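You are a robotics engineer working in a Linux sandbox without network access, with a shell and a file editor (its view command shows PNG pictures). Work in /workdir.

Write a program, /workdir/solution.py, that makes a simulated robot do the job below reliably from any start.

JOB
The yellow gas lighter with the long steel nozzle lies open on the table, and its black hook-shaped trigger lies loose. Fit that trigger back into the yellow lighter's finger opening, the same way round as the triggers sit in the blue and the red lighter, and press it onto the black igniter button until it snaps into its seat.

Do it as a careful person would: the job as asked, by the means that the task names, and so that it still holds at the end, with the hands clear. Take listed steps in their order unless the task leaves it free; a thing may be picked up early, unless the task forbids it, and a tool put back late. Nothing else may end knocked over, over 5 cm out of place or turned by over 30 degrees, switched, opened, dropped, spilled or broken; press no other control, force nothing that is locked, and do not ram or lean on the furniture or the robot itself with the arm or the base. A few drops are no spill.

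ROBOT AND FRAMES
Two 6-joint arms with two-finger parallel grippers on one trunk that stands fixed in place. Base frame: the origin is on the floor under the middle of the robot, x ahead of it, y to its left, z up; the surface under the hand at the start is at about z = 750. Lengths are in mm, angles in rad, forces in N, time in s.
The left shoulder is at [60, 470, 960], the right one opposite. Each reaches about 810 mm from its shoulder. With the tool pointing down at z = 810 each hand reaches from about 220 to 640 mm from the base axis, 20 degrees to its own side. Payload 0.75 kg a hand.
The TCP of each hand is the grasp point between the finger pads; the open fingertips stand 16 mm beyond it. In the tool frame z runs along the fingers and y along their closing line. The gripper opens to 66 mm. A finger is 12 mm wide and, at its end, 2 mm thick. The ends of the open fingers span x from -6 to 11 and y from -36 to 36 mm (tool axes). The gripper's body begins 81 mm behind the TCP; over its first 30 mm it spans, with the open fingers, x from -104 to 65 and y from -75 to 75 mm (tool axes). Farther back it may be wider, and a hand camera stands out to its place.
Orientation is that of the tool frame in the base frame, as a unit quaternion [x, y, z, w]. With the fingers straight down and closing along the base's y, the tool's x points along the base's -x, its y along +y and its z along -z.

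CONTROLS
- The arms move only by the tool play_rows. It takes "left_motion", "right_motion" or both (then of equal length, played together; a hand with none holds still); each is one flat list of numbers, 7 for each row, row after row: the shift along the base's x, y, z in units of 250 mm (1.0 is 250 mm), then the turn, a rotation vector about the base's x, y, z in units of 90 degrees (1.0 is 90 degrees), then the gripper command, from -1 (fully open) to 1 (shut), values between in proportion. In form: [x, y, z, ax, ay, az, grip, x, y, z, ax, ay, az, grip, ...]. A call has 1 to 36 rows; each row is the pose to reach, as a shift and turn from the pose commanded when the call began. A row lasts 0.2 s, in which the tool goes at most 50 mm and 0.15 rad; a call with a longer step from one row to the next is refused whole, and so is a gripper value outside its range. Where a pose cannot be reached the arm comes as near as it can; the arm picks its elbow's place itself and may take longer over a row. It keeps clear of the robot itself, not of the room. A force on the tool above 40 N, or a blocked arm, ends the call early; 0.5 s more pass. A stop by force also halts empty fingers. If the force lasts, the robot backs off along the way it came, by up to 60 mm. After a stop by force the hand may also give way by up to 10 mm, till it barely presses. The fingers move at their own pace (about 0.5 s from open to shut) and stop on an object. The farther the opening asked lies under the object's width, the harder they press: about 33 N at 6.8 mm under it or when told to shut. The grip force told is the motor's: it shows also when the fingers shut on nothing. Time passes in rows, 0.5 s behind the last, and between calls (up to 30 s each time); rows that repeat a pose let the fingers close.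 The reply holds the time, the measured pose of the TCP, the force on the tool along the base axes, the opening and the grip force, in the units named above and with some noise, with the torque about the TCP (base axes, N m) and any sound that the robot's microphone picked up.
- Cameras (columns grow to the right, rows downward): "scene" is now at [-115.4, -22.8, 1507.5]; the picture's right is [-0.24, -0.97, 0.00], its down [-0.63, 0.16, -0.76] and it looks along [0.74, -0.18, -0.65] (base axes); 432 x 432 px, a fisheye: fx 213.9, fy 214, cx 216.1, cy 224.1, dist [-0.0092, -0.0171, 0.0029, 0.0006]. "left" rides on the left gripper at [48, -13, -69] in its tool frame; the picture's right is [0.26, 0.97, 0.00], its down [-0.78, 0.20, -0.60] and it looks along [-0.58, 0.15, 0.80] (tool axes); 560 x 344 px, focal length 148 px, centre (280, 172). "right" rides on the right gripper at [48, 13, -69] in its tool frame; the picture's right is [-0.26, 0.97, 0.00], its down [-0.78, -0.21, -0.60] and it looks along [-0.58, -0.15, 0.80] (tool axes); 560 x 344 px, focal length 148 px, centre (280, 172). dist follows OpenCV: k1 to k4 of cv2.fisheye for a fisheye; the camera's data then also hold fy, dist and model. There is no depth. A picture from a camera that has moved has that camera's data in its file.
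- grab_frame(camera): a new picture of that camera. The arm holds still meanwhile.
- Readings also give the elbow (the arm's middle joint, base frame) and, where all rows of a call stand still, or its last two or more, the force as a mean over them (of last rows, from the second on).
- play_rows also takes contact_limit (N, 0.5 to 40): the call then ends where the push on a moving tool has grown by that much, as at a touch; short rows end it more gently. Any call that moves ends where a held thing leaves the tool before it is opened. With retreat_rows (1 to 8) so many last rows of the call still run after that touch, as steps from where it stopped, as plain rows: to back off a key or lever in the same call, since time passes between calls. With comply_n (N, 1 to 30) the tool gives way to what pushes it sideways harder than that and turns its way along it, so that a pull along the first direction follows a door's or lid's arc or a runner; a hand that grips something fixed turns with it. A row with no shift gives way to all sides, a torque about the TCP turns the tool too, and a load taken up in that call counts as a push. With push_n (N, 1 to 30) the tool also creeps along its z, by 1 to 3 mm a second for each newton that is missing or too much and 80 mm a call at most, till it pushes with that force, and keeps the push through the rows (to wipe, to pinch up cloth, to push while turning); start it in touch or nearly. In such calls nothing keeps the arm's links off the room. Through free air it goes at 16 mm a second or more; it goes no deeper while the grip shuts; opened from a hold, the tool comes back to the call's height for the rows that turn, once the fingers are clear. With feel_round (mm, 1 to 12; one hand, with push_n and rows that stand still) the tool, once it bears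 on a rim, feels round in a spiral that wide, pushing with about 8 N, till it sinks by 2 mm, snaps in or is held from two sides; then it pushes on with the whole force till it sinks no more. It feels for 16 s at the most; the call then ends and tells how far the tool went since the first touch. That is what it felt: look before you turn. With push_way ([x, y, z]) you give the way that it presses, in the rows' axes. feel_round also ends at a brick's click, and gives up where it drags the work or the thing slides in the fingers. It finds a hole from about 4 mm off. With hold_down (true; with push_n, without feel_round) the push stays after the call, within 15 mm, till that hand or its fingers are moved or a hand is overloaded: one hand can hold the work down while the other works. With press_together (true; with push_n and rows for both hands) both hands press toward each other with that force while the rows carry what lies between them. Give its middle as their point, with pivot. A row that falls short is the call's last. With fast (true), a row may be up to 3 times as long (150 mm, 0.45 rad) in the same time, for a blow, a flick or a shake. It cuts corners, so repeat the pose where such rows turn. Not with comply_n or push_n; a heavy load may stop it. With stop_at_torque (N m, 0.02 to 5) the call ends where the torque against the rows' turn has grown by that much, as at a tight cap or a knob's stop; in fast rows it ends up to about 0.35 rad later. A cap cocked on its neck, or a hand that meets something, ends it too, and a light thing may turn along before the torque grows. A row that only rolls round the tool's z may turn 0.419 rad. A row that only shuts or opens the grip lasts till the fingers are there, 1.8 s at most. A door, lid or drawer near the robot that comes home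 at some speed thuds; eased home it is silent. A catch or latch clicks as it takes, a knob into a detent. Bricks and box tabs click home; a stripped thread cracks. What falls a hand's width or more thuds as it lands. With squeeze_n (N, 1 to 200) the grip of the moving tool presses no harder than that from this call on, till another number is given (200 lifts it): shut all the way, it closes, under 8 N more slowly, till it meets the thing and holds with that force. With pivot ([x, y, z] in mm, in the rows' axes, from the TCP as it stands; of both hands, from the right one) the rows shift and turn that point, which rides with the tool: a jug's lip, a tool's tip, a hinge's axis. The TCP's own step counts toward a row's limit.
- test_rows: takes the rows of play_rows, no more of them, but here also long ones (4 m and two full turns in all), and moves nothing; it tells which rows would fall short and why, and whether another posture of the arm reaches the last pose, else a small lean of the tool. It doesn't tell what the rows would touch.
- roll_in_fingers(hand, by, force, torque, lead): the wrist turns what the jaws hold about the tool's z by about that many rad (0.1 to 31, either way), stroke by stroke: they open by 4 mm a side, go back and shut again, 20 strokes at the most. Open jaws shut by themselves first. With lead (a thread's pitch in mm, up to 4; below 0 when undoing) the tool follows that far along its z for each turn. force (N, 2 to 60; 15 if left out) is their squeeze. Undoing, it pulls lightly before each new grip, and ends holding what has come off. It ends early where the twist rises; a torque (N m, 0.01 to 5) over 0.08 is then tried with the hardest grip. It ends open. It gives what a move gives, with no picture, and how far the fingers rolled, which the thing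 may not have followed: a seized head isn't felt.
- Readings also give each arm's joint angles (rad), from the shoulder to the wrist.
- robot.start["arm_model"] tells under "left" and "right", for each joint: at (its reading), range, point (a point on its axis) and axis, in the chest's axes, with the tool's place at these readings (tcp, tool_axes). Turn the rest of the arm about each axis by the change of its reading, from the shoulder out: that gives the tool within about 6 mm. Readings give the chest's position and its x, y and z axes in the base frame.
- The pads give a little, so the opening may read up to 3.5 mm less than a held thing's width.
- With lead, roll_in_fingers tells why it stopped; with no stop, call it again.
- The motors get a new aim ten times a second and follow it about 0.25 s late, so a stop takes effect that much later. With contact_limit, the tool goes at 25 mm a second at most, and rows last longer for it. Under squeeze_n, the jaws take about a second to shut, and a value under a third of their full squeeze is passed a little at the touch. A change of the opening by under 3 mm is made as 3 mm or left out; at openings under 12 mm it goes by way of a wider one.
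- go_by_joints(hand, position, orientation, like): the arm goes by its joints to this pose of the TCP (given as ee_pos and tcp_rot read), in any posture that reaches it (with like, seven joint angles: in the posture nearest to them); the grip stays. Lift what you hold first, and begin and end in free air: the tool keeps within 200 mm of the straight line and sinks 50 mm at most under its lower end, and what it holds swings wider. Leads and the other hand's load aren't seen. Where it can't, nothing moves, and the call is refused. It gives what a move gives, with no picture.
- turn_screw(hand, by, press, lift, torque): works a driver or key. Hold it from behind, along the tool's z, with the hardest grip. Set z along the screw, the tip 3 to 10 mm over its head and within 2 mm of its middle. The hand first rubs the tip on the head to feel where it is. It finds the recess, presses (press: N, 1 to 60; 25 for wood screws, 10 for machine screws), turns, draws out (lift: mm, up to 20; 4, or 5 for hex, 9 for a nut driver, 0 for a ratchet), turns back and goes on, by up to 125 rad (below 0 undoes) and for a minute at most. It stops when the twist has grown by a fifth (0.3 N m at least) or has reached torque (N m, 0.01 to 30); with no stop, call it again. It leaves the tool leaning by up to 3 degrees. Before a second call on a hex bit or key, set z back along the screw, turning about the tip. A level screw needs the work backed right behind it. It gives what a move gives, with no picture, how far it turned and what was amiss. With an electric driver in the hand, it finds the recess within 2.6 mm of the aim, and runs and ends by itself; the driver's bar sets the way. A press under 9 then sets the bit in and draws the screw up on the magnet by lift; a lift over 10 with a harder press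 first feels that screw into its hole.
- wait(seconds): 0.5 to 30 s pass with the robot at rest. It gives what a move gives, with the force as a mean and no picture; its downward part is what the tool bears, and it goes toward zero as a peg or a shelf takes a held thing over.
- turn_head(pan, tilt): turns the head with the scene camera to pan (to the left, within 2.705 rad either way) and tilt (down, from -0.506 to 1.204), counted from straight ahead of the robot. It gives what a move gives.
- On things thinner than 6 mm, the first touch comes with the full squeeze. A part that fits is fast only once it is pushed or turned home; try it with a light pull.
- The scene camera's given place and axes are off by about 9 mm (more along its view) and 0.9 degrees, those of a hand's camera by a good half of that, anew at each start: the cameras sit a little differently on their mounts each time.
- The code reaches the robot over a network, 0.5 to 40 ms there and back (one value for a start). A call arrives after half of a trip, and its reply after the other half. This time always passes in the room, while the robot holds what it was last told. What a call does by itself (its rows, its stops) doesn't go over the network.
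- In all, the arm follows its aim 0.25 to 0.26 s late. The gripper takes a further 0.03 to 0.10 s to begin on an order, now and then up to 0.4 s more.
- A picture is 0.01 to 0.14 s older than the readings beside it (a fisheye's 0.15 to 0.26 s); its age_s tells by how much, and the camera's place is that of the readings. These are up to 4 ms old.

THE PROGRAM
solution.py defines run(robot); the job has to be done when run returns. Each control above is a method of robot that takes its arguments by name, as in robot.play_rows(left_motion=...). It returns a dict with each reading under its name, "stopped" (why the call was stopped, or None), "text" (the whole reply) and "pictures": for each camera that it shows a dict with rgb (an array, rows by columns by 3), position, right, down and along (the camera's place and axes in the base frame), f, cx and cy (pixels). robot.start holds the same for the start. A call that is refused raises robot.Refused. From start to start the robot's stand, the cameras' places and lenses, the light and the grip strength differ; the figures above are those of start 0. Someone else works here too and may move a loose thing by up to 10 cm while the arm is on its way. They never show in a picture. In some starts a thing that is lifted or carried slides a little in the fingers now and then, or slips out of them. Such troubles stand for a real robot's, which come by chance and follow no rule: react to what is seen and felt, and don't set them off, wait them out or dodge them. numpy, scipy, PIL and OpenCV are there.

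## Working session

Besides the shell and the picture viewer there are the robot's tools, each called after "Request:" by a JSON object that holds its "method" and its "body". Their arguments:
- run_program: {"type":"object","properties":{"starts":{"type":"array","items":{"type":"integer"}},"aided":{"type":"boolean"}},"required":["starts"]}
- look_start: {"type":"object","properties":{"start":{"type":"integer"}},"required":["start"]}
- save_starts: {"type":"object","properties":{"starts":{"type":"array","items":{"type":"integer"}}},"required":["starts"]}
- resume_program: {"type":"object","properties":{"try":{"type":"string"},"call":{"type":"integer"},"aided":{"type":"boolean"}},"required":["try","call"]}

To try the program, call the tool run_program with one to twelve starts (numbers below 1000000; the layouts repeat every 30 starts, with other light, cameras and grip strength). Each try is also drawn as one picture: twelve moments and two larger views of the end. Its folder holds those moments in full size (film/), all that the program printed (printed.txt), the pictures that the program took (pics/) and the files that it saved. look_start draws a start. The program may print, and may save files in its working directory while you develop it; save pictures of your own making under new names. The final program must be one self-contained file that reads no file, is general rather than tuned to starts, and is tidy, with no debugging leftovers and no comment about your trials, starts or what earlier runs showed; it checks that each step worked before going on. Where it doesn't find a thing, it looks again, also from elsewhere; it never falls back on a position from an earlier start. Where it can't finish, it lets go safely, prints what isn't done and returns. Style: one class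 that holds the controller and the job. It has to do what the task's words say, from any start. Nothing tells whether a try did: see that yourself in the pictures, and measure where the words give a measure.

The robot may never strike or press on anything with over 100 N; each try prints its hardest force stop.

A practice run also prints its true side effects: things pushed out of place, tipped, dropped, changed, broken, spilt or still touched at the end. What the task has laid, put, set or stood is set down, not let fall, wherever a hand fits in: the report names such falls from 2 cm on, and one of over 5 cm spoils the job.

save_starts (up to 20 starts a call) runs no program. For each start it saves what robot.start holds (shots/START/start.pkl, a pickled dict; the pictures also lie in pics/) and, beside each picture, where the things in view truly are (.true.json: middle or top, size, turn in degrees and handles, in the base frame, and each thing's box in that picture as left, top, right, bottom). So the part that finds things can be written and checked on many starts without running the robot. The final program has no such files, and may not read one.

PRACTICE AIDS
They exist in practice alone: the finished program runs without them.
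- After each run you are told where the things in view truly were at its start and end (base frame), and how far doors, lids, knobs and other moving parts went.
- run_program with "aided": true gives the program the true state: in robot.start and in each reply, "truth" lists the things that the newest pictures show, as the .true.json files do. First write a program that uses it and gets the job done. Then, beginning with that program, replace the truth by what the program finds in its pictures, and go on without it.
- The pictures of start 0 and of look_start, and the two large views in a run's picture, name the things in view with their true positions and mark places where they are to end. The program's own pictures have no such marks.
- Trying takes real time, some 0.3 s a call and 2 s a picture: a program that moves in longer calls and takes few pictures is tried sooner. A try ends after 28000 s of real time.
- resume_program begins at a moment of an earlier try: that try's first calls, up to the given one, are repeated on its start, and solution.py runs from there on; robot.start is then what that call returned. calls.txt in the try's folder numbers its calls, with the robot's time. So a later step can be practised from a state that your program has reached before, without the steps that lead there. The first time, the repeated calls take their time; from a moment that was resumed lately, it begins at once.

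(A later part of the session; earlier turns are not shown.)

```bash
cd /workdir; ls; ls src; cat mk.sh; cat src/head.py
```

```text
__pycache__
an3.py
an4.py
an5.py
an6.py
crop.py
e1.py
e2.py
e3.py
fing.pkl
fing.py
geo.py
hull.py
lib.py
lig.pkl
ligfit.py
mk.sh
ov.py
pics
plot.py
pp.py
refit_t.py
runs
sfm.py
sfm_L.pkl
shots
show.py
solution.py
src
src_old
start0
sv.py
sv2.py
t1.py
t2.py
t3.py
t4.py
t5.py
t6.py
t7.py
t8.py
t9.py
trig.pkl
trig.py
v
views_L.pkl
vis.py
zoom.py
arm.py
dbg.py
head.py
x1.py
x10.py
x11.py
x12.py
x13.py
x14.py
x15.py
x16.py
x17.py
x18.py
x19.py
x2.py
x20.py
x21.py
x3.py
x4.py
x5.py
x6.py
x7.py
x8.py
x9.py
xc.py
xd.py
xe.py
#!/bin/bash
cd /workdir/src; cat "$@" > ../solution.py; python3 -m py_compile ../solution.py
"""Fit the loose trigger into the open yellow gas lighter and press it into its seat.

Lengths are in mm and angles in rad. Poses are 4 x 4 matrices. The pose of a hand is
that of the point between its fingertips, with the tool's axes.
"""
import cv2
import numpy as np
from scipy.ndimage import gaussian_filter1d, map_coordinates
from scipy.spatial.transform import Rotation


def turn(vector):
    return Rotation.from_rotvec(vector).as_matrix()


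def rotvec(matrix):
    return Rotation.from_matrix(matrix).as_rotvec()


def frame(position=(0, 0, 0), rotation=np.eye(3)):
    pose = np.eye(4)
    pose[:3, :3], pose[:3, 3] = rotation, position
    return pose


def shift(x=0, y=0, z=0):
    return frame((x, y, z))


def spin(x=0, y=0, z=0):
    """A turn by a rotation vector in degrees."""
    return frame(rotation=turn(np.radians([x, y, z])))


def inv(pose):
    return frame(-pose[:3, :3].T @ pose[:3, 3], pose[:3, :3].T)


def apply(pose, points):
    return np.asarray(points, float) @ pose[:3, :3].T + pose[:3, 3]


def coords(pose):
    return np.r_[pose[:3, 3], rotvec(pose[:3, :3])]


def gap(start, goal):
    """Shift and turn, along the base axes, that lead from one pose to another."""
    return np.r_[goal[:3, 3] - start[:3, 3], rotvec(goal[:3, :3] @ start[:3, :3].T)]


def advance(pose, step):
    return frame(pose[:3, 3] + step[:3], turn(step[3:]) @ pose[:3, :3])


def unit(vectors):
    return vectors / (np.linalg.norm(vectors, axis=-1, keepdims=True) + 1e-12)


def size(vector):
    return float(np.linalg.norm(vector))


# The robot.
HANDS = ("left", "right")
TABLE = 750.0
TIP = shift(3.3, 0, 16.6)  # fingertips in the tool frame
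DOWN = spin(y=180)
OPEN = 66.0
JOINTS = [0, 1, 3, 4, 5, 6]
SHOULDER = 1
ALL_JOINTS = (1, 1, 1, 1, 1, 1)
JOINT_SETS = ((0, 0, 0, 1, 1, 1), (0, 0, 1, 1, 1, 1), (1, 0, 1, 1, 1, 1), ALL_JOINTS)  # from fine to coarse
PLAY = np.array([1.8, 19.0, 4.0, 1.2, 1.8, 2.0]) * 1e-3  # lead that overcomes a joint's friction
FOCAL, CENTRE, PICTURE = 148.2, np.array([279.5, 171.5]), (344, 560)
MOUNT = {
    "left": frame((44.6, -12.6, -86.4), turn(rotvec([[0.2563, -0.7759, -0.5765], [0.9666, 0.2055, 0.1532], [0, -0.5965, 0.8026]]))),
    "right": frame((44.6, 12.6, -86.4), turn(rotvec([[-0.2563, -0.7759, -0.5765], [0.9666, -0.2055, -0.1532], [0, -0.5965, 0.8026]]))),
}
FINGER_NEAR, FINGER_FAR = np.array([5.11, 0.2, 0.09]), np.array([-5.08, 0.21, -0.13])
NEAR_RISE, FAR_RISE = np.array([0.206, 0.422, -1]), np.array([-0.343, 0.089, -1])
FINGER_PARTS = (
    [FINGER_NEAR, FINGER_FAR, FINGER_FAR + 80 * FAR_RISE, FINGER_NEAR + 48 * NEAR_RISE, (15, 7.3, -48)],
    [(14, 7, -48), (14, 20, -48), (16, 29, -52), (17, 34, -60), (17, 36, -70), (17, 46, -88), (-32, 46, -88), (-32, 7.5, -85)],
)

# Weights of red, green, blue and clipped brightness that rise from a thing to its surroundings.
YELLOW, BLACK, BLACK_ON_YELLOW, FINGER = (-1, 1, 0, 0), (-0.45, 1, 0, 0), (0.7, 0.3, 0, 0), (0, 0, 0, 1)

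# Shapes are upright walls: (corners counter-clockwise, closed, foot, top, colour).
# The lighter's frame lies on the table under its middle, with x toward the nozzle.
LIGHTER_RIM = [
    ([(-134.7, -2.6), (-135.4, -8.2), (-135.4, -14.1), (-133.4, -18.8), (-129.6, -21.4), (-124, -22.4),
      (-112, -22.9), (-98, -22.8), (-81, -21.7)], False, 5, 9, YELLOW),
    ([(-70, -20.6), (-58, -20.7), (-46, -20.6), (-34.1, -19.7), (-22, -18.4), (-9.9, -16.9), (-0.7, -15.6),
      (0.5, -12.8), (2, -12.3), (13, -12.1)], False, 8.3, 9, YELLOW),
    ([(13, 1.8), (-2.4, 1.9), (-5.4, 3.1), (-7.8, 8.1), (-10.3, 13.4), (-14.3, 17.5), (-18.9, 20), (-25, 21.5),
      (-31.8, 21.9), (-44.2, 21.4), (-57.8, 20.2), (-74.1, 18.3), (-90.1, 16.4), (-106, 13.9), (-120.2, 10.8),
      (-130.4, 8.1), (-133.9, 5.3), (-135.4, 0)], False, 7.5, 9, YELLOW),
    ([(22, -10.3), (90, -9.9)], False, 9.6, 10.2, YELLOW),
    ([(90, 0.2), (22, 0)], False, 7.8, 10.3, YELLOW),
]
LIGHTER_INSIDE = [
    ([(-48.7, 16.9), (-45.6, 18), (-36, 18.3), (-27.3, 18.5), (-21.6, 17.3), (-17.1, 15), (-13.4, 11.1)],
     False, 7.3, 9.2, YELLOW),
    ([(-51.7, 8.8), (-50.9, 12.8), (-49.5, 16.4)], False, 2.7, 4.6, YELLOW),
    ([(-14.8, -6), (-24.9, -7.5), (-35.5, -9.2), (-41.8, -9.3), (-45.9, -8.2)], False, 1.6, 4.6, YELLOW),
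]
# The trigger's frame lies at half its height, with x from the stubs toward the blade's end.
TRIGGER_WALLS = [
    ([(-11.9, 11.7), (-13, 7.3), (-13.1, 2.9), (-12.6, -2.7), (-10.4, -6.4), (-8, -10.2), (5.2, -10.2), (0.9, -5.7),
      (-0.5, -2), (-1.3, 3.8), (-0.9, 11.1), (-3, 12.3)], True, -2.9, 2.9, BLACK),
    ([(-3.5, 11.7), (-0.9, 10), (0.4, 14), (-0.5, 15), (-1.8, 14.6)], True, -2.45, 2.45, BLACK),
    ([(-8, -10.2), (-8, -13), (20, -12.9), (20.1, -10.4)], True, -3.4, 3.4, BLACK),
    ([(-23.5, -0.2), (-23.6, -3.8), (-10.7, -3.8), (-10.7, -0.1)], True, -1.85, 1.85, BLACK),
    ([(-17.5, 3.8), (-17.5, 1.4), (-12.4, 1.4), (-12.4, 3.9)], True, -1.85, 1.85, BLACK),
]
TRIGGER_REST = 4.0  # height of its frame when it lies on the table
SEAT = shift(-33.05, 1.9, 9.0)  # the fitted trigger in the lighter's frame


def edge_table(rows, solids=()):
    rows = np.array(rows)
    return dict(point=rows[:, :3], along=rows[:, 3:6], face1=rows[:, 6:9], face2=rows[:, 9:12],
                colour=rows[:, 12:], solids=solids)


def wall_edges(walls, pitch):
    """Points on the edges of walls, each with its direction and the two faces that meet in it."""
    rows = []
    for corners, closed, foot, top, colour in walls:
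        corners = np.array(corners, float)
        normals = []
        for a, b in zip(corners, np.roll(corners, -1, 0) if closed else corners[1:]):
            along = unit(b - a)
            normals.append(np.array([along[1], -along[0], 0]))
            count = max(1, round(size(b - a) / pitch))
            for share in (np.arange(count) + 0.5) / count:
                for z, cap in ((foot, -1), (top, 1)):
                    rows.append(np.r_[a + share * (b - a), z, along, 0, normals[-1], 0, 0, cap, colour])
        for i in range(len(normals) if closed else 0):
            if np.cross(normals[i - 1], normals[i])[2] > 0.3:
                for z in np.linspace(foot, top, 5)[1:-1]:
                    rows.append(np.r_[corners[i], z, 0, 0, 1, normals[i - 1], normals[i], colour])
    return edge_table(rows, [(np.array(c, float), foot, top) for c, closed, foot, top, _ in walls if closed])


def finger_edges(width):
    lines = ((FINGER_NEAR, NEAR_RISE, np.linspace(3, 42, 20), (1, 0, 0.206), (0, 1, 0.422)),
             (FINGER_NEAR, FINGER_FAR - FINGER_NEAR, np.linspace(0.25, 0.75, 4), (0, -1, 0), (0, 0, 1)),
             (FINGER_FAR, FAR_RISE, np.linspace(3, 62, 24), (0, -1, -0.089), (-1, 0, 0.343)))
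    rows = []
    for side in (-1, 1):
        for corner, along, places, face1, face2 in lines:
            for place in places:
                parts = np.array([corner + place * along + (0, width / 2, 0), unit(along), face1, face2])
                rows.append(np.r_[(parts * (1, side, 1)).ravel(), FINGER])
    return edge_table(rows)


RIM = wall_edges(LIGHTER_RIM, 1.5)
LIGHTER = wall_edges(LIGHTER_RIM + LIGHTER_INSIDE, 1.5)
TRIGGER = wall_edges(TRIGGER_WALLS, 0.8)


def project(points):
    return points[..., :2] / np.maximum(points[..., 2:], 1e-3) * FOCAL + CENTRE


def silhouette(model, pose, scale=1):
    """Mask of the model's solids at a pose in the camera's frame."""
    mask = np.zeros((PICTURE[0] * scale, PICTURE[1] * scale), np.uint8)
    for corners, foot, top in model["solids"]:
        low, high = (project(apply(pose, np.c_[corners, np.full(len(corners), z)])) for z in (foot, top))
        sides = [np.array([low[i - 1], low[i], high[i], high[i - 1]]) for i in range(len(corners))]
        for face in [low, high] + sides:
            fine = np.clip((face + 0.5) * scale - 0.5, -1e4, 1e4) * 16
            cv2.fillPoly(mask, [np.round(fine).astype(np.int32)], 1, shift=4)
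    return mask


def finger_mask(mount, width):
    mask = np.zeros(PICTURE, np.uint8)
    for part in FINGER_PARTS:
        for side in (-1, 1):
            corners = (np.array(part) + (0, width / 2, 0)) * (1, side, 1)
            pixels = np.clip(project(apply(inv(mount), corners)), -3000, 3000)
            cv2.fillConvexPoly(mask, cv2.convexHull(np.round(pixels).astype(np.int32)), 1)
    return cv2.dilate(mask, np.ones((5, 5)))


def sample(mask, pixels):
    index = np.round(pixels).astype(int).clip(0, np.array(mask.shape[1::-1]) - 1)
    return mask[index[..., 1], index[..., 0]]


def outline(model, pose, hidden):
    """The model's visible outline: indices of its points, their pixels and outward normals."""
    eye = inv(pose)[:3, 3] - model["point"]
    index = np.flatnonzero((eye * model["face1"]).sum(1) * (eye * model["face2"]).sum(1) < 0)
    points = model["point"][index]
    seen = apply(pose, points)
    pixels = project(seen)
    along = project(apply(pose, points + 0.01 * model["along"][index])) - pixels
    outward = project(apply(pose, points + 0.01 * (model["face1"] + model["face2"])[index])) - pixels
    normals = unit(along[:, ::-1] * (1, -1))
    normals *= np.sign((normals * outward).sum(1))[:, None]
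    keep = (seen[:, 2] > 10) & (np.abs(pixels - CENTRE) < CENTRE - 3).all(1) & (sample(hidden, pixels) == 0)
    if model["solids"]:
        mask = silhouette(model, pose, 4)
        for distance in (0.5, 1.2, 2):
            keep &= sample(mask, (pixels + distance * normals + 0.5) * 4 - 0.5) == 0
    return index[keep], pixels[keep], normals[keep]


def find_edges(image, pixels, normals, colours, reach):
    """Offset along each normal to the steepest rise of the weighted colour, and that steepness."""
    steps = np.arange(-reach - 1, reach + 1.01, 0.25)
    rays = pixels[:, None] + steps[:, None] * normals[:, None]
    profile = sum(colours[:, k, None] * map_coordinates(image[..., k], [rays[..., 1], rays[..., 0]], order=1, mode="nearest")
                  for k in range(4))
    slope = 4 * gaussian_filter1d(profile, 2.5, axis=1, order=1)
    rows = np.arange(len(pixels))
    peak = 4 + (slope[:, 4:-4] * (1 - 0.3 * (steps[4:-4] / reach) ** 2)).argmax(1)
    for _ in range(2):
        peak = np.clip(peak + np.sign(slope[rows[:, None], peak[:, None] + (0, -1, 1)].argmax(1).choose((0, -1, 1))),
                       1, len(steps) - 2)
    before, at, after = (slope[rows, peak + k] for k in (-1, 0, 1))
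    return steps[peak] + 0.25 * np.clip(0.5 * (before - after) / np.minimum(before - 2 * at + after, -1e-9), -1, 1), at


def fit(image, hidden, model, prior, spread, reaches, pose=None, pivot=np.eye(4)):
    """Pose of a model in the camera's frame that lays its outline on the picture's edges.

    spread is the prior's uncertainty (mm and degrees) about the pivot, in the model's axes.
    Also returns the share and the number of outline points that lie on an edge.
    """
    pose = prior if pose is None else pose
    stiffness = 1 / np.r_[spread[:3], np.radians(spread[3:])] ** 2
    for reach in list(reaches) + [None]:
        index, pixels, normals = outline(model, pose, hidden)
        if len(index) < 10:
            return pose, 0.0, 0
        offsets, slopes = find_edges(image, pixels, normals, model["colour"][index], reach or 2)
        if reach is None:
            good = (slopes > 4) & (np.abs(offsets) < 0.7)
            return pose, good.mean(), int(good.sum())
        points = apply(inv(pivot), model["point"][index])
        jacobian = np.array([((project(apply(pose @ pivot @ advance(np.eye(4), step), points)) - pixels) * normals).sum(1)
                             for step in 1e-5 * np.eye(6)]).T / 1e-5
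        weights = (slopes > 4) / (1 + (4 * offsets / reach) ** 2) / max(0.5, reach / 4) ** 2
        drift = coords(inv(prior @ pivot) @ pose @ pivot)
        step = np.linalg.solve(jacobian.T @ (jacobian * weights[:, None]) + np.diag(stiffness),
                               jacobian.T @ (weights * offsets) - stiffness * drift)
        pose = pose @ pivot @ advance(np.eye(4), step) @ inv(pivot)


def channels(rgb):
    rgb = np.asarray(rgb, np.float32)
    return np.dstack([rgb, np.minimum(rgb.max(2), 140)])


def find_mount(image, hand, width):
    """Place of a hand's camera, from the edges of its open fingers."""
    eye = MOUNT[hand]
    pose, share, _ = fit(image, np.zeros(PICTURE, np.uint8), finger_edges(width), inv(eye), (4.5, 3, 4.5, 0.3, 0.3, 0.3),
                         (35, 25, 12, 6, 3, 2, 2), pivot=frame(eye[:3, 3]))
    return inv(pose), share


def plan_view(layer, hidden, eye, height, pitch):
    """A layer of the picture laid on the plane at this height above the table, and the corner of that map."""
    corner = eye[:2, 3] + eye[:2, 2] * (eye[2, 3] - TABLE) * 0.5
    radius = np.clip(1.6 * (eye[2, 3] - TABLE), 200, 420)
    corner = corner - radius
    x, y = np.meshgrid(*(start + np.arange(0, 2 * radius, pitch) for start in corner))
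    seen = apply(inv(eye), np.dstack([x, y, np.full_like(x, TABLE + height)]))
    pixels = project(seen).astype(np.float32)
    valid = (seen[..., 2] > 10) & (np.abs(pixels - CENTRE) < CENTRE).all(2) & (sample(hidden, pixels) == 0)
    plan = cv2.remap(layer.astype(np.float32), pixels[..., 0], pixels[..., 1], cv2.INTER_LINEAR)
    return np.where(valid, plan, 0).astype(np.float32), corner


def candidates(layer, hidden, eye, shape, height, pitch, count=3):
    """Poses on the table at which a shape fits the bright parts of a layer best.

    shape is a list of (polygon, filled), drawn in order about its own origin.
    """
    plan, corner = plan_view(layer, hidden, eye, height, pitch)
    half = int(max(np.linalg.norm(polygon, axis=1).max() for polygon, _ in shape) / pitch) + 6
    yaws = np.arange(0, 360, 7.5)
    best, best_yaw = np.full(plan.shape, -1, np.float32), np.zeros(plan.shape)
    for yaw in yaws:
        inside = np.zeros((2 * half + 1, 2 * half + 1), np.uint8)
        for polygon, filled in shape:
            corners = np.array(polygon) @ spin(z=yaw)[:2, :2].T / pitch + half
            cv2.fillPoly(inside, [np.round(corners * 16).astype(np.int32)], 255 * filled, cv2.LINE_AA, 4)
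        inside = inside / np.float32(255)
        around = cv2.dilate(inside, np.ones((7, 7))) - inside
        score = cv2.filter2D(plan, -1, inside / inside.sum() - around / around.sum(), borderType=cv2.BORDER_CONSTANT)
        best_yaw[score > best] = yaw
        best = np.maximum(best, score)
    found = []
    for _ in range(count):
        row, column = np.unravel_index(best.argmax(), best.shape)
        if best[row, column] < 0.25:
            break
        found.append(shift(*(corner + pitch * np.array([column, row])), TABLE) @ spin(z=best_yaw[row, column]))
        cv2.circle(best, (int(column), int(row)), half // 2, -1, -1)
    return found


def darkness(image):
    level = image @ np.float32(BLACK) + 0.5 * np.ptp(image[..., :3], axis=2)
    return np.clip(2.0 - 2.5 * level / np.percentile(level, 75), 0, 1)


def yellowness(image):
    red, green, blue = image[..., 0], image[..., 1], image[..., 2]
    return np.clip(6 * (green - blue) / (red + 20) - 0.5, 0, 1) * (red > green)


LIGHTER_MIDDLE = shift(-62, 0, 0)
LIGHTER_SHAPE = [(apply(inv(LIGHTER_MIDDLE), np.c_[polygon, np.zeros(len(polygon))])[:, :2], filled) for polygon, filled in
                 ((sum((wall[0] for wall in LIGHTER_RIM[:3]), []), True), (sum((wall[0] for wall in LIGHTER_INSIDE[::-1]), []), False))]
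TRIGGER_SHAPE = [(np.array(wall[0]), True) for wall in TRIGGER_WALLS]
LIGHTER_PIVOT = shift(-40, 0, 9)


YELLOW_SPOTS = [(-40, -15, 5), (-30, -14, 5), (-22, -13, 5), (-62, 15, 6), (-70, 14, 6), (-80, 13, 6)]
IGNITER_SPOTS = [(-64, 5.5, 11), (-68, 5.5, 11), (-72, 5.5, 11)]


def fit_lighter(image, hidden, eye, guess):
    """The lighter's pose near a guess and the number of edge points that bear it out, or None."""
    prior = inv(eye) @ guess
    pose, _, _ = fit(image, hidden, RIM, prior, (10, 10, 4, 0.5, 0.5, 5), (10, 7, 5, 4), pivot=LIGHTER_PIVOT)
    pose, share, count = fit(image, hidden, LIGHTER, prior, (10, 10, 10, 2.3, 2.3, 4), (4, 3, 2, 2, 1.5), pose, LIGHTER_PIVOT)
    yellow, igniter = (project(apply(pose, spots)) for spots in (YELLOW_SPOTS, IGNITER_SPOTS))
    in_view = (np.abs(igniter - CENTRE) < CENTRE).all() and not sample(hidden, igniter).any()
    looks_right = np.sort(sample(yellowness(image), yellow))[-3] > 0.5 and sample(darkness(image), igniter).mean() > 0.3
    return (eye @ pose, count) if share > 0.7 and count > 80 and in_view and looks_right else None


def fit_trigger(image, hidden, eye, guess, spread=(6, 6, 6, 2, 2, 8)):
    """The trigger's pose near a guess and the number of edge points that bear it out, or None."""
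    pose, share, count = fit(image, hidden, TRIGGER, inv(eye) @ guess, spread, (4, 3, 3, 2, 2, 1.5, 1.5))
    return (eye @ pose, count) if share > 0.87 and count > 90 else None


def best(fits):
    return max(filter(None, fits), key=lambda found: found[1], default=(None, 0))[0]


def find_lighter(image, hidden, eye):
    return best(fit_lighter(image, hidden, eye, place @ inv(LIGHTER_MIDDLE))
                for place in candidates(yellowness(image), hidden, eye, LIGHTER_SHAPE, 7, 3))


def find_trigger(image, hidden, eye):
    return best(fit_trigger(image, hidden, eye, place @ shift(z=TRIGGER_REST))
                for place in candidates(darkness(image), hidden, eye, TRIGGER_SHAPE, 5, 1.3))
```

```bash
cd /workdir; cat src/arm.py; cat src/dbg.py; cat src/xc.py src/xd.py src/xe.py
```

```text
class Unfinished(Exception):
    """A step failed in a way that trying again doesn't mend."""


class TriggerFitter:
    """The controller of both arms and the job."""

    def __init__(self, robot):
        self.robot = robot
        self.state = dict(robot.start)
        self.chain = {hand: self.read_chain(robot.start, hand) for hand in HANDS}
        self.mount = dict(MOUNT)
        self.opening = {hand: OPEN for hand in HANDS}
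        self.lead = {hand: np.zeros(6) for hand in HANDS}  # how far each joint's aim is ahead of the joint
        self.sounds = []

    # Kinematics

    @staticmethod
    def read_chain(start, hand):
        model = start["arm_model"][hand]
        chest = frame(start["chest position"], turn(rotvec(np.transpose(start["chest axes"]))))
        return dict(at=np.array(model["at"])[JOINTS], range=np.array(model["range"])[JOINTS],
                    point=apply(chest, np.array(model["point"])[JOINTS]),
                    axis=unit(np.array(model["axis"])[JOINTS] @ chest[:3, :3].T),
                    tip=chest @ frame(model["tcp"], turn(rotvec(np.transpose(model["tool_axes"])))) @ TIP)

    def forward(self, hand, angles):
        """The hand's pose and its Jacobian at these joint angles."""
        chain, link = self.chain[hand], np.eye(4)
        axes, points = np.zeros((6, 3)), np.zeros((6, 3))
        for i, rotation in enumerate(turn(chain["axis"] * (angles - chain["at"])[:, None])):
            axes[i], points[i] = link[:3, :3] @ chain["axis"][i], apply(link, chain["point"][i])
            link = link @ frame(chain["point"][i] - rotation @ chain["point"][i], rotation)
        pose = link @ chain["tip"]
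        return pose, np.vstack([np.cross(axes, pose[:3, 3] - points).T, axes.T])

    def inverse(self, hand, goal, angles, free=ALL_JOINTS):
        """Joint angles for a pose, and what they leave of the way. With few joints free, the place comes first."""
        weights = np.repeat([1, 200 if all(free) else 8], 3)
        low, high = self.chain[hand]["range"].T
        for _ in range(40):
            pose, jacobian = self.forward(hand, angles)
            miss = gap(pose, goal)
            jacobian = jacobian * weights[:, None] * free
            step = np.linalg.solve(jacobian.T @ jacobian + 4 * np.eye(6), jacobian.T @ (miss * weights))
            before, angles = angles, np.clip(angles + step / max(1, np.abs(step).max() / 0.3), low, high)
            if size(angles - before) < 1e-5:
                break
        return angles, miss

    def pose(self, hand):
        return frame(self.state[hand + "_ee_pos"], Rotation.from_quat(self.state[hand + "_tcp_rot"]).as_matrix()) @ TIP

    def angles(self, hand):
        """Joint angles, refined by the finer reading of the hand's place."""
        angles = np.array(self.state[hand + "_joint angles"])[JOINTS]
        pose, jacobian = self.forward(hand, angles)
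        weights = 1 / np.array([0.1] * 3 + [7e-4] * 3)
        system = np.vstack([jacobian * weights[:, None], np.eye(6) / 6e-4])
        return angles + np.linalg.lstsq(system, np.r_[gap(pose, self.pose(hand)) * weights, np.zeros(6)], rcond=None)[0]

    def width(self, hand):
        return self.state[hand + "_grip_width"]

    def force(self, hand):
        return np.array(self.state[hand + "_ft_force"])

    # Motion

    def note(self, reply):
        self.state.update(reply)
        return reply

    def rows(self, hand, aims):
        """Rows through the joint aims after the first, which is the present one."""
        poses = [self.forward(hand, aim)[0] @ inv(TIP) for aim in aims]
        steps = [gap(poses[0], pose) / np.repeat([250, np.pi / 2], 3) for pose in poses[1:]]
        return [float(x) for step in steps for x in np.r_[step, 1 - 2 * self.opening[hand] / OPEN]]

    def play(self, hand, path, **options):
        """Take the joints along a path, aiming far enough ahead to overcome their friction.

        The aim of a joint that is to rest is eased back, so that it doesn't creep on.
        """
        start = self.angles(hand)
        lead, way = self.lead[hand], np.zeros(6)
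        aims = [start + lead]
        resting = np.abs(np.array(path) - start).max(0) < 4e-4
        for here, there in zip([start] + path, path):
            moving = np.abs(there - here) > 2e-4
            way = np.where(moving & ~resting, np.sign(there - here), way)
            needed = np.where(resting, np.clip(lead, -0.4 * PLAY, 0.4 * PLAY), np.where(lead * way < PLAY, way * PLAY, lead))
            if abs(needed - lead)[SHOULDER] > PLAY[SHOULDER]:
                aims.append(here + needed)
            lead = needed
            aims.append(there + lead)
        aims.append(aims[-1])
        reply = self.note(self.robot.play_rows(**{hand + "_motion": self.rows(hand, aims)}, **options))
        end = self.angles(hand)
        lead = aims[-1] - end
        slid = ((end - start) * way > 1.5e-3) | (np.abs(np.array(path) - start).max(0) > 4 * PLAY)
        self.lead[hand] = np.where(slid, way * np.clip(lead * way, 0.3 * PLAY, PLAY), np.clip(lead, -3 * PLAY, 3 * PLAY))
        return reply

    def move(self, hand, goal, pace=20, free=ALL_JOINTS, **options):
        """A straight move, by pace mm a row."""
        while True:
            start, angles = self.pose(hand), self.angles(hand)
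            step = gap(start, goal)
            count = int(np.ceil(max(size(step[:3]) / pace, size(step[3:]) / 0.09, 1)))
            path = []
            for k in range(1, min(count, 28) + 1):
                angles, _ = self.inverse(hand, advance(start, step * k / count), angles, free)
                path.append(angles)
            reply = self.play(hand, path, **options)
            if count <= 28 or reply["stopped"]:
                return reply

    def settle(self, hand, goal, tolerance=(0.4, 0.7), tries=8):
        """Correct the last millimetres with as few joints as will do: the wrist sticks least, the shoulder most."""
        def within(miss, share):
            return size(miss[:2]) < share * tolerance[0] and abs(miss[2]) < tolerance[1] and size(miss[3:]) < share * 0.04

        for _ in range(tries):
            if within(gap(self.pose(hand), goal), 1):
                return True
            free = next(free for free in JOINT_SETS
                        if all(free) or within(self.inverse(hand, goal, self.angles(hand), free)[1], 0.8))
            self.move(hand, goal, 4, free)
        return within(gap(self.pose(hand), goal), 1)

    def grip(self, hand, opening, **options):
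        self.opening[hand] = opening
        self.note(self.robot.play_rows(**{hand + "_motion": self.rows(hand, [self.angles(hand)] * 4)}, **options))
        return self.width(hand)

    # Seeing

    def look(self, hand):
        return channels(self.note(self.robot.grab_frame(camera=hand))["pictures"][hand]["rgb"])

    def eye(self, hand):
        return self.pose(hand) @ self.mount[hand]

    def hidden(self, hand):
        return finger_mask(self.mount[hand], self.width(hand))


import pickle
np.set_printoptions(precision=2, suppress=True, linewidth=170)
def deg(T): return np.r_[T[:3,3], np.degrees(rotvec(T[:3,:3]))]
class Dbg(TriggerFitter):
    def __init__(s, robot, saved=None):
        s.n=0; s.verbose=True; s.calls=0
        if saved:
            d=pickle.load(open(saved,'rb')); s.__dict__.update(d); s.robot=robot; s.state.update(robot.start)
        else: super().__init__(robot)
    def note(s, reply):
        s.calls+=1
        extra=[l for l in reply.get('text','').split('\n') if l.strip() and not l.startswith(('time_s','left_','right_','chest','head pan','left joints allow','right joints allow','stops so far'))]
        if extra and not reply.get('pictures') or any('heard' in l for l in extra): print('   call',s.calls,'TEXT',extra,{k:v for k,v in reply.items() if 'hear' in k or 'sound' in k})
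        return super().note(reply)
    def keep(s,tag):
        pickle.dump({k:v for k,v in s.__dict__.items() if k!='robot'},open(f'state_{tag}.pkl','wb')); print('KEPT',tag,'after call',s.calls)
    def look(s,hand,tag=''):
        im=super().look(hand); s.n+=1
        pickle.dump(dict(rgb=im[...,:3].astype(np.uint8),hand=hand,pose=s.pose(hand),mount=s.mount[hand],width=s.width(hand),truth=s.state.get('truth'),call=s.calls,other=s.pose('left' if hand=='right' else 'right')),open(f'view_{s.n:03d}_{hand}.pkl','wb'))
        return im
    def true(s,name):
        c=[t for t in s.state.get('truth',[]) if t['name']==name and t['centre'][1]>-200]
        return c[0] if c else None
    def say(s,hand,goal=None,tag=''):
        e=gap(goal,s.pose(hand)) if goal is not None else np.zeros(6)
        print(f'{s.calls:3d}',tag,hand,s.pose(hand)[:3,3],'err',e[:3],np.degrees(e[3:]),'F',s.force(hand),'w',s.width(hand),'lead',(s.lead[hand]*1e3).round(1))
    def rows(s,hand,aims):
        s.aims=aims; return super().rows(hand,aims)
    def play(s,hand,path,**o):
        q=s.angles(hand); l=s.lead[hand].copy(); r=super().play(hand,path,**o)
        s.__dict__.setdefault('plays',[]).append(dict(hand=hand,q0=q,path=np.array(path),aims=np.array(s.aims),q1=s.angles(hand),lead=l,F=np.r_[s.force(hand),s.state[hand+'_ft_torque']],call=s.calls,t=s.state['time_s']))
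        pickle.dump(s.plays,open('plays.pkl','wb')); return r

GRASP = shift(12.5, -12, -1.0) @ DOWN
class X(Dbg):
    def see_trigger(s,h,spread=(6,6,6,2,2,8)):
        im=s.look(h); eye=s.eye(h); hid=s.hidden(h)
        T=best([fit_trigger(im,hid,eye,s.T,spread)]) if s.T is not None else None
        if T is None: T=find_trigger(im,hid,eye)
        t=s.true('lighter trigger'); print('   trigger',deg(T),'in hand',deg(inv(GRASP)@inv(inv(s.pose(h))@T)),t and (t['centre'],t['yaw'],t['tilt']))
        s.T=T; return T
    def see_lighter(s,h,im=None):
        if im is None: im=s.look(h)
        eye=s.eye(h); hid=s.hidden(h)
        if getattr(s,'G',None) is not None and h=='left':
            hid=hid|cv2.dilate(silhouette(TRIGGER,inv(s.mount[h])@s.G),np.ones((5,5)))
        T=best([fit_lighter(im,hid,eye,s.L[h])]) if h in s.L else None
        if T is None: T=find_lighter(im,hid,eye); print('   searched')
        t=s.true('gas lighter'); print('   lighter',h,deg(T),t and (t['centre'],t['yaw'],t['tilt']))
        s.L[h]=T; return T
    def see_both(s,h='left'):
        im=s.look(h); eye=s.eye(h)
        P,sh,n=fit(im,s.hidden(h),TRIGGER,inv(s.mount[h])@s.G,(1,1,.1,2,1,2),(3,2,2,1.5,1.5)); s.G=s.mount[h]@P; T=s.pose(h)@s.G
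        L=s.see_lighter(h,im=im); t=s.true('lighter trigger'); b=s.true('yellow lighter igniter button'); l=s.true('gas lighter')
        tr=(np.array(t['centre'])-l['centre'],t['yaw'],t['tilt']) if t and l else None
        print('   seat err',deg(inv(L@SEAT)@T),'%.2f/%d'%(sh,n),'grasp',deg(inv(GRASP)@inv(s.G)),'true',tr,'btn',b and b['now'])
        return L
    def to_seat(s,off,h='left'): return s.L[h]@SEAT@off@inv(s.G)
    def see_lighter(s,h,im=None):
        if im is None: im=s.look(h)
        eye=s.eye(h); hid=s.hidden(h)
        if h not in s.L: s.L[h]=find_lighter(im,hid,eye); return s.L[h]
        if getattr(s,'G',None) is not None and h=='left':
            hid=hid|cv2.dilate(silhouette(TRIGGER,inv(s.mount[h])@s.G),np.ones((5,5)))
        P,sh,n=fit(im,hid,LIGHTER,inv(eye)@s.L[h],(6,6,.05,.05,.05,5),(10,7,5,4,3,2,2,1.5),pivot=LIGHTER_PIVOT); T=eye@P
        t=s.true('gas lighter'); s.verbose and print('   lighter',h,deg(T),'%.2f/%d'%(sh,n),t and (t['centre'],t['yaw'],t['tilt']))
        s.L[h]=T; return T
    def push(s,h,d,tag='',**o):
        d=np.array(d,float); r=s.note(s.robot.play_rows(**{h+'_motion':[float(x) for k in (.5,1,1,1) for x in np.r_[d*k/250,0,0,0,1-2*s.opening[h]/OPEN]]},**o)); s.say(h,None,f'push{d}{tag}'); return r
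    def tru(s,tag=''):
        t=s.true('lighter trigger'); b=s.true('yellow lighter igniter button'); l=s.true('gas lighter'); g=s.true('yellow lighter gas lever')
        if t and l:
            d=spin(z=-l['yaw'])[:3,:3]@(np.array(t['centre'])-l['centre'])
            print('   TRUE',tag,'rel',d.round(1),'yaw',t['yaw']-l['yaw']+100.7,'tilt',t['tilt'],t['foot_top_z'],'L',l['centre'],l['yaw'],l['tilt'],'btn',b and b['now'],'gas',g and g['now'])
        else: print('   TRUE none',t,l)
def rescale(P,s,p=(0,0,0)):
    return shift(*((s-1)*apply(P,p)))@P
class Y(X):
    sT=.94; sL=.975
    def loc(s,h,im,hid,model,guess,spread,reaches,scale,pivot=np.eye(4)):
        eye=s.eye(h); p=pivot[:3,3]
        P,sh,n=fit(im,hid,model,rescale(inv(eye)@guess,1/scale,p),spread,reaches,pivot=pivot)
        return eye@rescale(P,scale,p),sh,n
    def both(s,tag='',h='left',held=True):
        im=s.look(h); hid=s.hidden(h)
        T,sh,n=s.loc(h,im,hid,TRIGGER,s.pose(h)@s.G if held else s.T,(1.5,1.5,.1,2,2,4) if held else (2,2,1,5,5,5),(3,2,2,1.5,1.5),s.sT); s.T=T
        if held: s.G=inv(s.pose(h))@T
        hid=hid|cv2.dilate(silhouette(TRIGGER,rescale(inv(s.eye(h))@T,1/s.sT)),np.ones((5,5)))
        L,sh2,n2=s.loc(h,im,hid,LIGHTER,s.L[h],(6,6,.05,.05,.05,5),(10,7,5,4,3,2,2,1.5),s.sL,LIGHTER_PIVOT); s.L[h]=L
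        print(s.calls,tag,'err',deg(inv(L@SEAT)@T).round(1),'%.2f/%d %.2f/%d'%(sh,n,sh2,n2),'grasp',deg(inv(GRASP)@inv(s.G)).round(1) if held else '','F',s.force(h)); s.tru()
GRASP = shift(-6.5, 9.0, 0.5) @ spin(z=-90-8) @ DOWN
class Z(Y):
    def push2(s,dl,dr,tag='',**o):
        m={h+'_motion':[float(x) for k in (.5,1,1,1) for x in np.r_[np.array(d,float)*k/250,0,0,0,1-2*s.opening[h]/OPEN]] for h,d in (('left',dl),('right',dr))}
        r=s.note(s.robot.play_rows(**m,**o)); R=s.L['left'][:3,:3].T
        print(s.calls,tag,'FL',(R@s.force('left')).round(1),'FR',(R@s.force('right')).round(1),'pl',(R@s.pose('left')[:3,3]).round(1),'pr',(R@s.pose('right')[:3,3]).round(1)); return r
    def t2(s,tag=''):
        s.look('right'); t=s.true('lighter trigger')
        if t is None or s.true('gas lighter') is None: s.look('left')
        s.tru(tag)
    def err(s): return deg(inv(s.L['left']@SEAT)@s.T)
    def step(s,dx,y,z,rx=0,tag='',gain=.8):
        e=s.err(); R=s.L['left'][:3,:3]
        d=np.array([dx,np.clip(gain*(y-e[1]),-2,2),np.clip(gain*(z-e[2]),-2,2)]); s.push2(R@d,R@(rx,0,0),f'{tag} {d.round(1)}'); s.both()
    def down(s,x,y,dz,tag='',gain=.8):
        e=s.err(); R=s.L['left'][:3,:3]
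        d=np.array([np.clip(gain*(x-e[0]),-2,2),np.clip(gain*(y-e[1]),-2,2),dz]); s.push2(R@d,(0,0,0),f'{tag} {d.round(1)}'); s.both()
```

```bash
cd /workdir; cat src/x19.py; echo ------; cat src/x20.py; echo ------; cat src/x21.py; echo -----; cat sv.py; cat pp.py; cat t9.py; ls runs | tail -8; ls runs/037_start0 runs/036_start0
```

```text
def run(robot):
    c=Z(robot,'/workdir/runs/033_start0/state_a.pkl'); h='left'; r='right'; c.calls=0; c.verbose=False
    R=c.L[h][:3,:3]
    for k in range(12):
        rep=c.push2(R@(-3,.3,-.6),R@(3,0.3,0)); c.both()
        if rep['stopped']: break
    c.keep('b')
------
def run(robot):
    c=Z(robot,'/workdir/runs/032_start0/state_rel.pkl'); h='left'; r='right'; c.calls=0; c.verbose=False
    c.T=c.L[h]@SEAT@shift(2.5,-2,0)@spin(-5,0,-5)
    im=c.look(h); c.L[h],sh,n=c.loc(h,im,c.hidden(h),LIGHTER,c.L[h],(6,6,.05,.05,.05,5),(10,7,5,4,3,2,2,1.5),c.sL,LIGHTER_PIVOT); print(sh,n)
    c.T=c.L[h]@SEAT@shift(2.5,-2,0)@spin(-5,0,-5)
    c.both(held=False); c.both(held=False)
    P=lambda z: c.L[h]@SEAT@shift(-2,-10,z)@spin(z=-90)@DOWN
    c.grip(h,0); print(c.settle(h,P(10))); c.look(h); c.tru(); print(c.settle(h,P(7.5))); c.look(h); c.tru()
    c.keep('top'); R=c.L[h][:3,:3]
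    for k in range(14):
        e=deg(inv(c.L[h]@SEAT)@c.pose(h))[:3]; d=np.r_[np.clip(.7*(np.array([-2,-10])-e[:2]),-2,2),-3]
        rep=c.push2(R@d,(0,0,0),str(e.round(1))); c.look(h); c.tru()
        if rep['stopped']: break
    c.keep('b')
    for k in range(3):
        rep=c.push2((0,0,14),(0,0,0)); c.look(h); c.tru()
------
def run(robot):
    c=Z(robot,'/workdir/runs/036_start0/state_top.pkl'); h='left'; r='right'; c.calls=0; c.verbose=False
    R=c.L[h][:3,:3]
    for k in range(14):
        e=deg(inv(c.L[h]@SEAT)@c.pose(h))[:3]; d=np.r_[np.clip(.7*(np.array([-2,-10])-e[:2]),-2,2),-3]
        rep=c.push2(R@d,(0,0,0),str(e.round(1))); c.look(h)
    print(rep['text'])
    for k in range(3):
        rep=c.push2((0,0,14),(0,0,0)); c.look(h); c.tru()
    c.lead[h]*=0
    c.T=c.L[h]@SEAT@shift(1,-1,0)@spin(0,0,-6)
    c.opening[h]=26; c.move(h,c.T@shift(z=15)@GRASP); c.settle(h,c.T@shift(z=15)@GRASP); c.both(held=False); c.both(held=False)
    c.keep('in')
    c.settle(h,c.T@shift(z=6)@GRASP); c.settle(h,c.T@shift(z=1)@GRASP); c.look(h); c.tru()
    print(c.grip(h,0)); c.look(h); c.tru()
    for k in range(6): c.push2((0,0,4),(0,0,0)); c.look(h); c.tru()
-----
import sys,pickle,cv2,numpy as np,glob
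from zoom import tile
def show(paths,s=1.5,k=2,out='v/a.png',crop=None,gamma=.7):
    ims=[]
    for p in paths:
        v=pickle.load(open(p,'rb')); im=(255*(v['rgb'][:,:,::-1]/255)**gamma).astype(np.uint8)
        if crop: im=im[crop[1]:crop[3],crop[0]:crop[2]]
        im=cv2.resize(im,None,fx=s,fy=s,interpolation=cv2.INTER_CUBIC); cv2.putText(im,p.split('/')[-1][:-4]+' c%d'%v['call'],(5,18),0,.6,(0,0,255),2); ims.append(im)
    tile(ims,k,out)
if __name__=='__main__':
    run=sorted(glob.glob(f'runs/{sys.argv[1]}*'))[0]; s=float(sys.argv[2]); k=int(sys.argv[3]); crop=None if sys.argv[4]=='-' else eval(sys.argv[4])
    show([glob.glob(f'{run}/view_{int(n):03d}*')[0] for n in sys.argv[5:]],s,k,crop=crop)
import sys,re,glob
t=open(sorted(glob.glob(f'runs/{sys.argv[1]}*'))[int(sys.argv[2]) if len(sys.argv)>2 else 0]+'/printed.txt').read()
t=re.sub(r'(\d+\.\d\d)\d+',lambda m:'%.1f'%float(m.group(0)),t)
t=re.sub(r'grasp \[[^]]*\] F \[[^]]*\]\n  ','',t); t=re.sub(r' 0.00/0','',t); t=re.sub(r'(\d)\.0\b',r'\1',t); t=re.sub(r' +',' ',t)
print(t)
import pickle,glob,cv2,numpy as np,re
from solution import *
np.set_printoptions(precision=2,suppress=True,linewidth=200)
def deg(T): return np.r_[T[:3,3], np.degrees(rotvec(T[:3,:3]))]
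pts=np.vstack([w[0] for w in TRIGGER_WALLS])
for a in (10.7,3,-4,-7.3): print(a,np.ptp(pts@spin(z=a)[:2,:2].T,axis=0))
for run in sorted(glob.glob('runs/025_start*')):
    t=open(run+'/printed.txt').read(); zt=float(re.findall(r'touch \[([^]]*)\]',t)[0].split()[-1]); print(run,zt)
    T=None;L=None; rows=[]
    for p in sorted(glob.glob(run+'/view*')):
        v=pickle.load(open(p,'rb')); im=channels(v['rgb']); eye=v['pose']@v['mount']; hid=finger_mask(v['mount'],v['width'])
        n=int(p.split('view_')[1][:3])
        if 3<=n<=7:
            T=best([fit_trigger(im,hid,eye,T)]) if T is not None else None
            if T is None: T=find_trigger(im,hid,eye)
            if T is not None: rows.append((eye[2,3]-zt-4,eye[2,3]-T[2,3]))
        if n>=8:
            L=best([fit_lighter(im,hid,eye,L)]) if L is not None else None
            if L is None: L=find_lighter(im,hid,eye)
            if L is not None: print('   L',n,round(eye[2,3]-zt-9,1),round(eye[2,3]-apply(L,(-40,0,9))[2],1),deg(L)[3:])
    r=np.array(rows); print('   T true',r[:,0],'est-true',r[:,1]-r[:,0],np.polyfit(r[:,0]-86,r[:,1]-r[:,0],1))
030_start0
031_start0
032_start0
033_start0
034_start0
035_start0
036_start0
037_start0
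runs/036_start0:
calls.txt
film
film.png
pics
plays.pkl
printed.txt
solution.py
state_b.pkl
state_top.pkl
view_060_left.pkl
view_061_left.pkl
view_062_left.pkl
view_063_left.pkl
view_064_left.pkl
view_065_left.pkl
view_066_left.pkl
view_067_left.pkl
view_068_left.pkl
view_069_left.pkl
view_070_left.pkl
view_071_left.pkl
view_072_left.pkl
view_073_left.pkl
view_074_left.pkl
view_075_left.pkl
view_076_left.pkl
view_077_left.pkl
view_078_left.pkl
view_079_left.pkl
view_080_left.pkl
view_081_left.pkl

runs/037_start0:
calls.txt
film
film.png
pics
plays.pkl
printed.txt
solution.py
state_in.pkl
view_065_left.pkl
view_066_left.pkl
view_067_left.pkl
view_068_left.pkl
view_069_left.pkl
view_070_left.pkl
view_071_left.pkl
view_072_left.pkl
view_073_left.pkl
view_074_left.pkl
view_075_left.pkl
view_076_left.pkl
view_077_left.pkl
view_078_left.pkl
view_079_left.pkl
view_080_left.pkl
view_081_left.pkl
view_082_left.pkl
view_083_left.pkl
view_084_left.pkl
view_085_left.pkl
view_086_left.pkl
view_087_left.pkl
view_088_left.pkl
view_089_left.pkl
view_090_left.pkl
view_091_left.pkl
```

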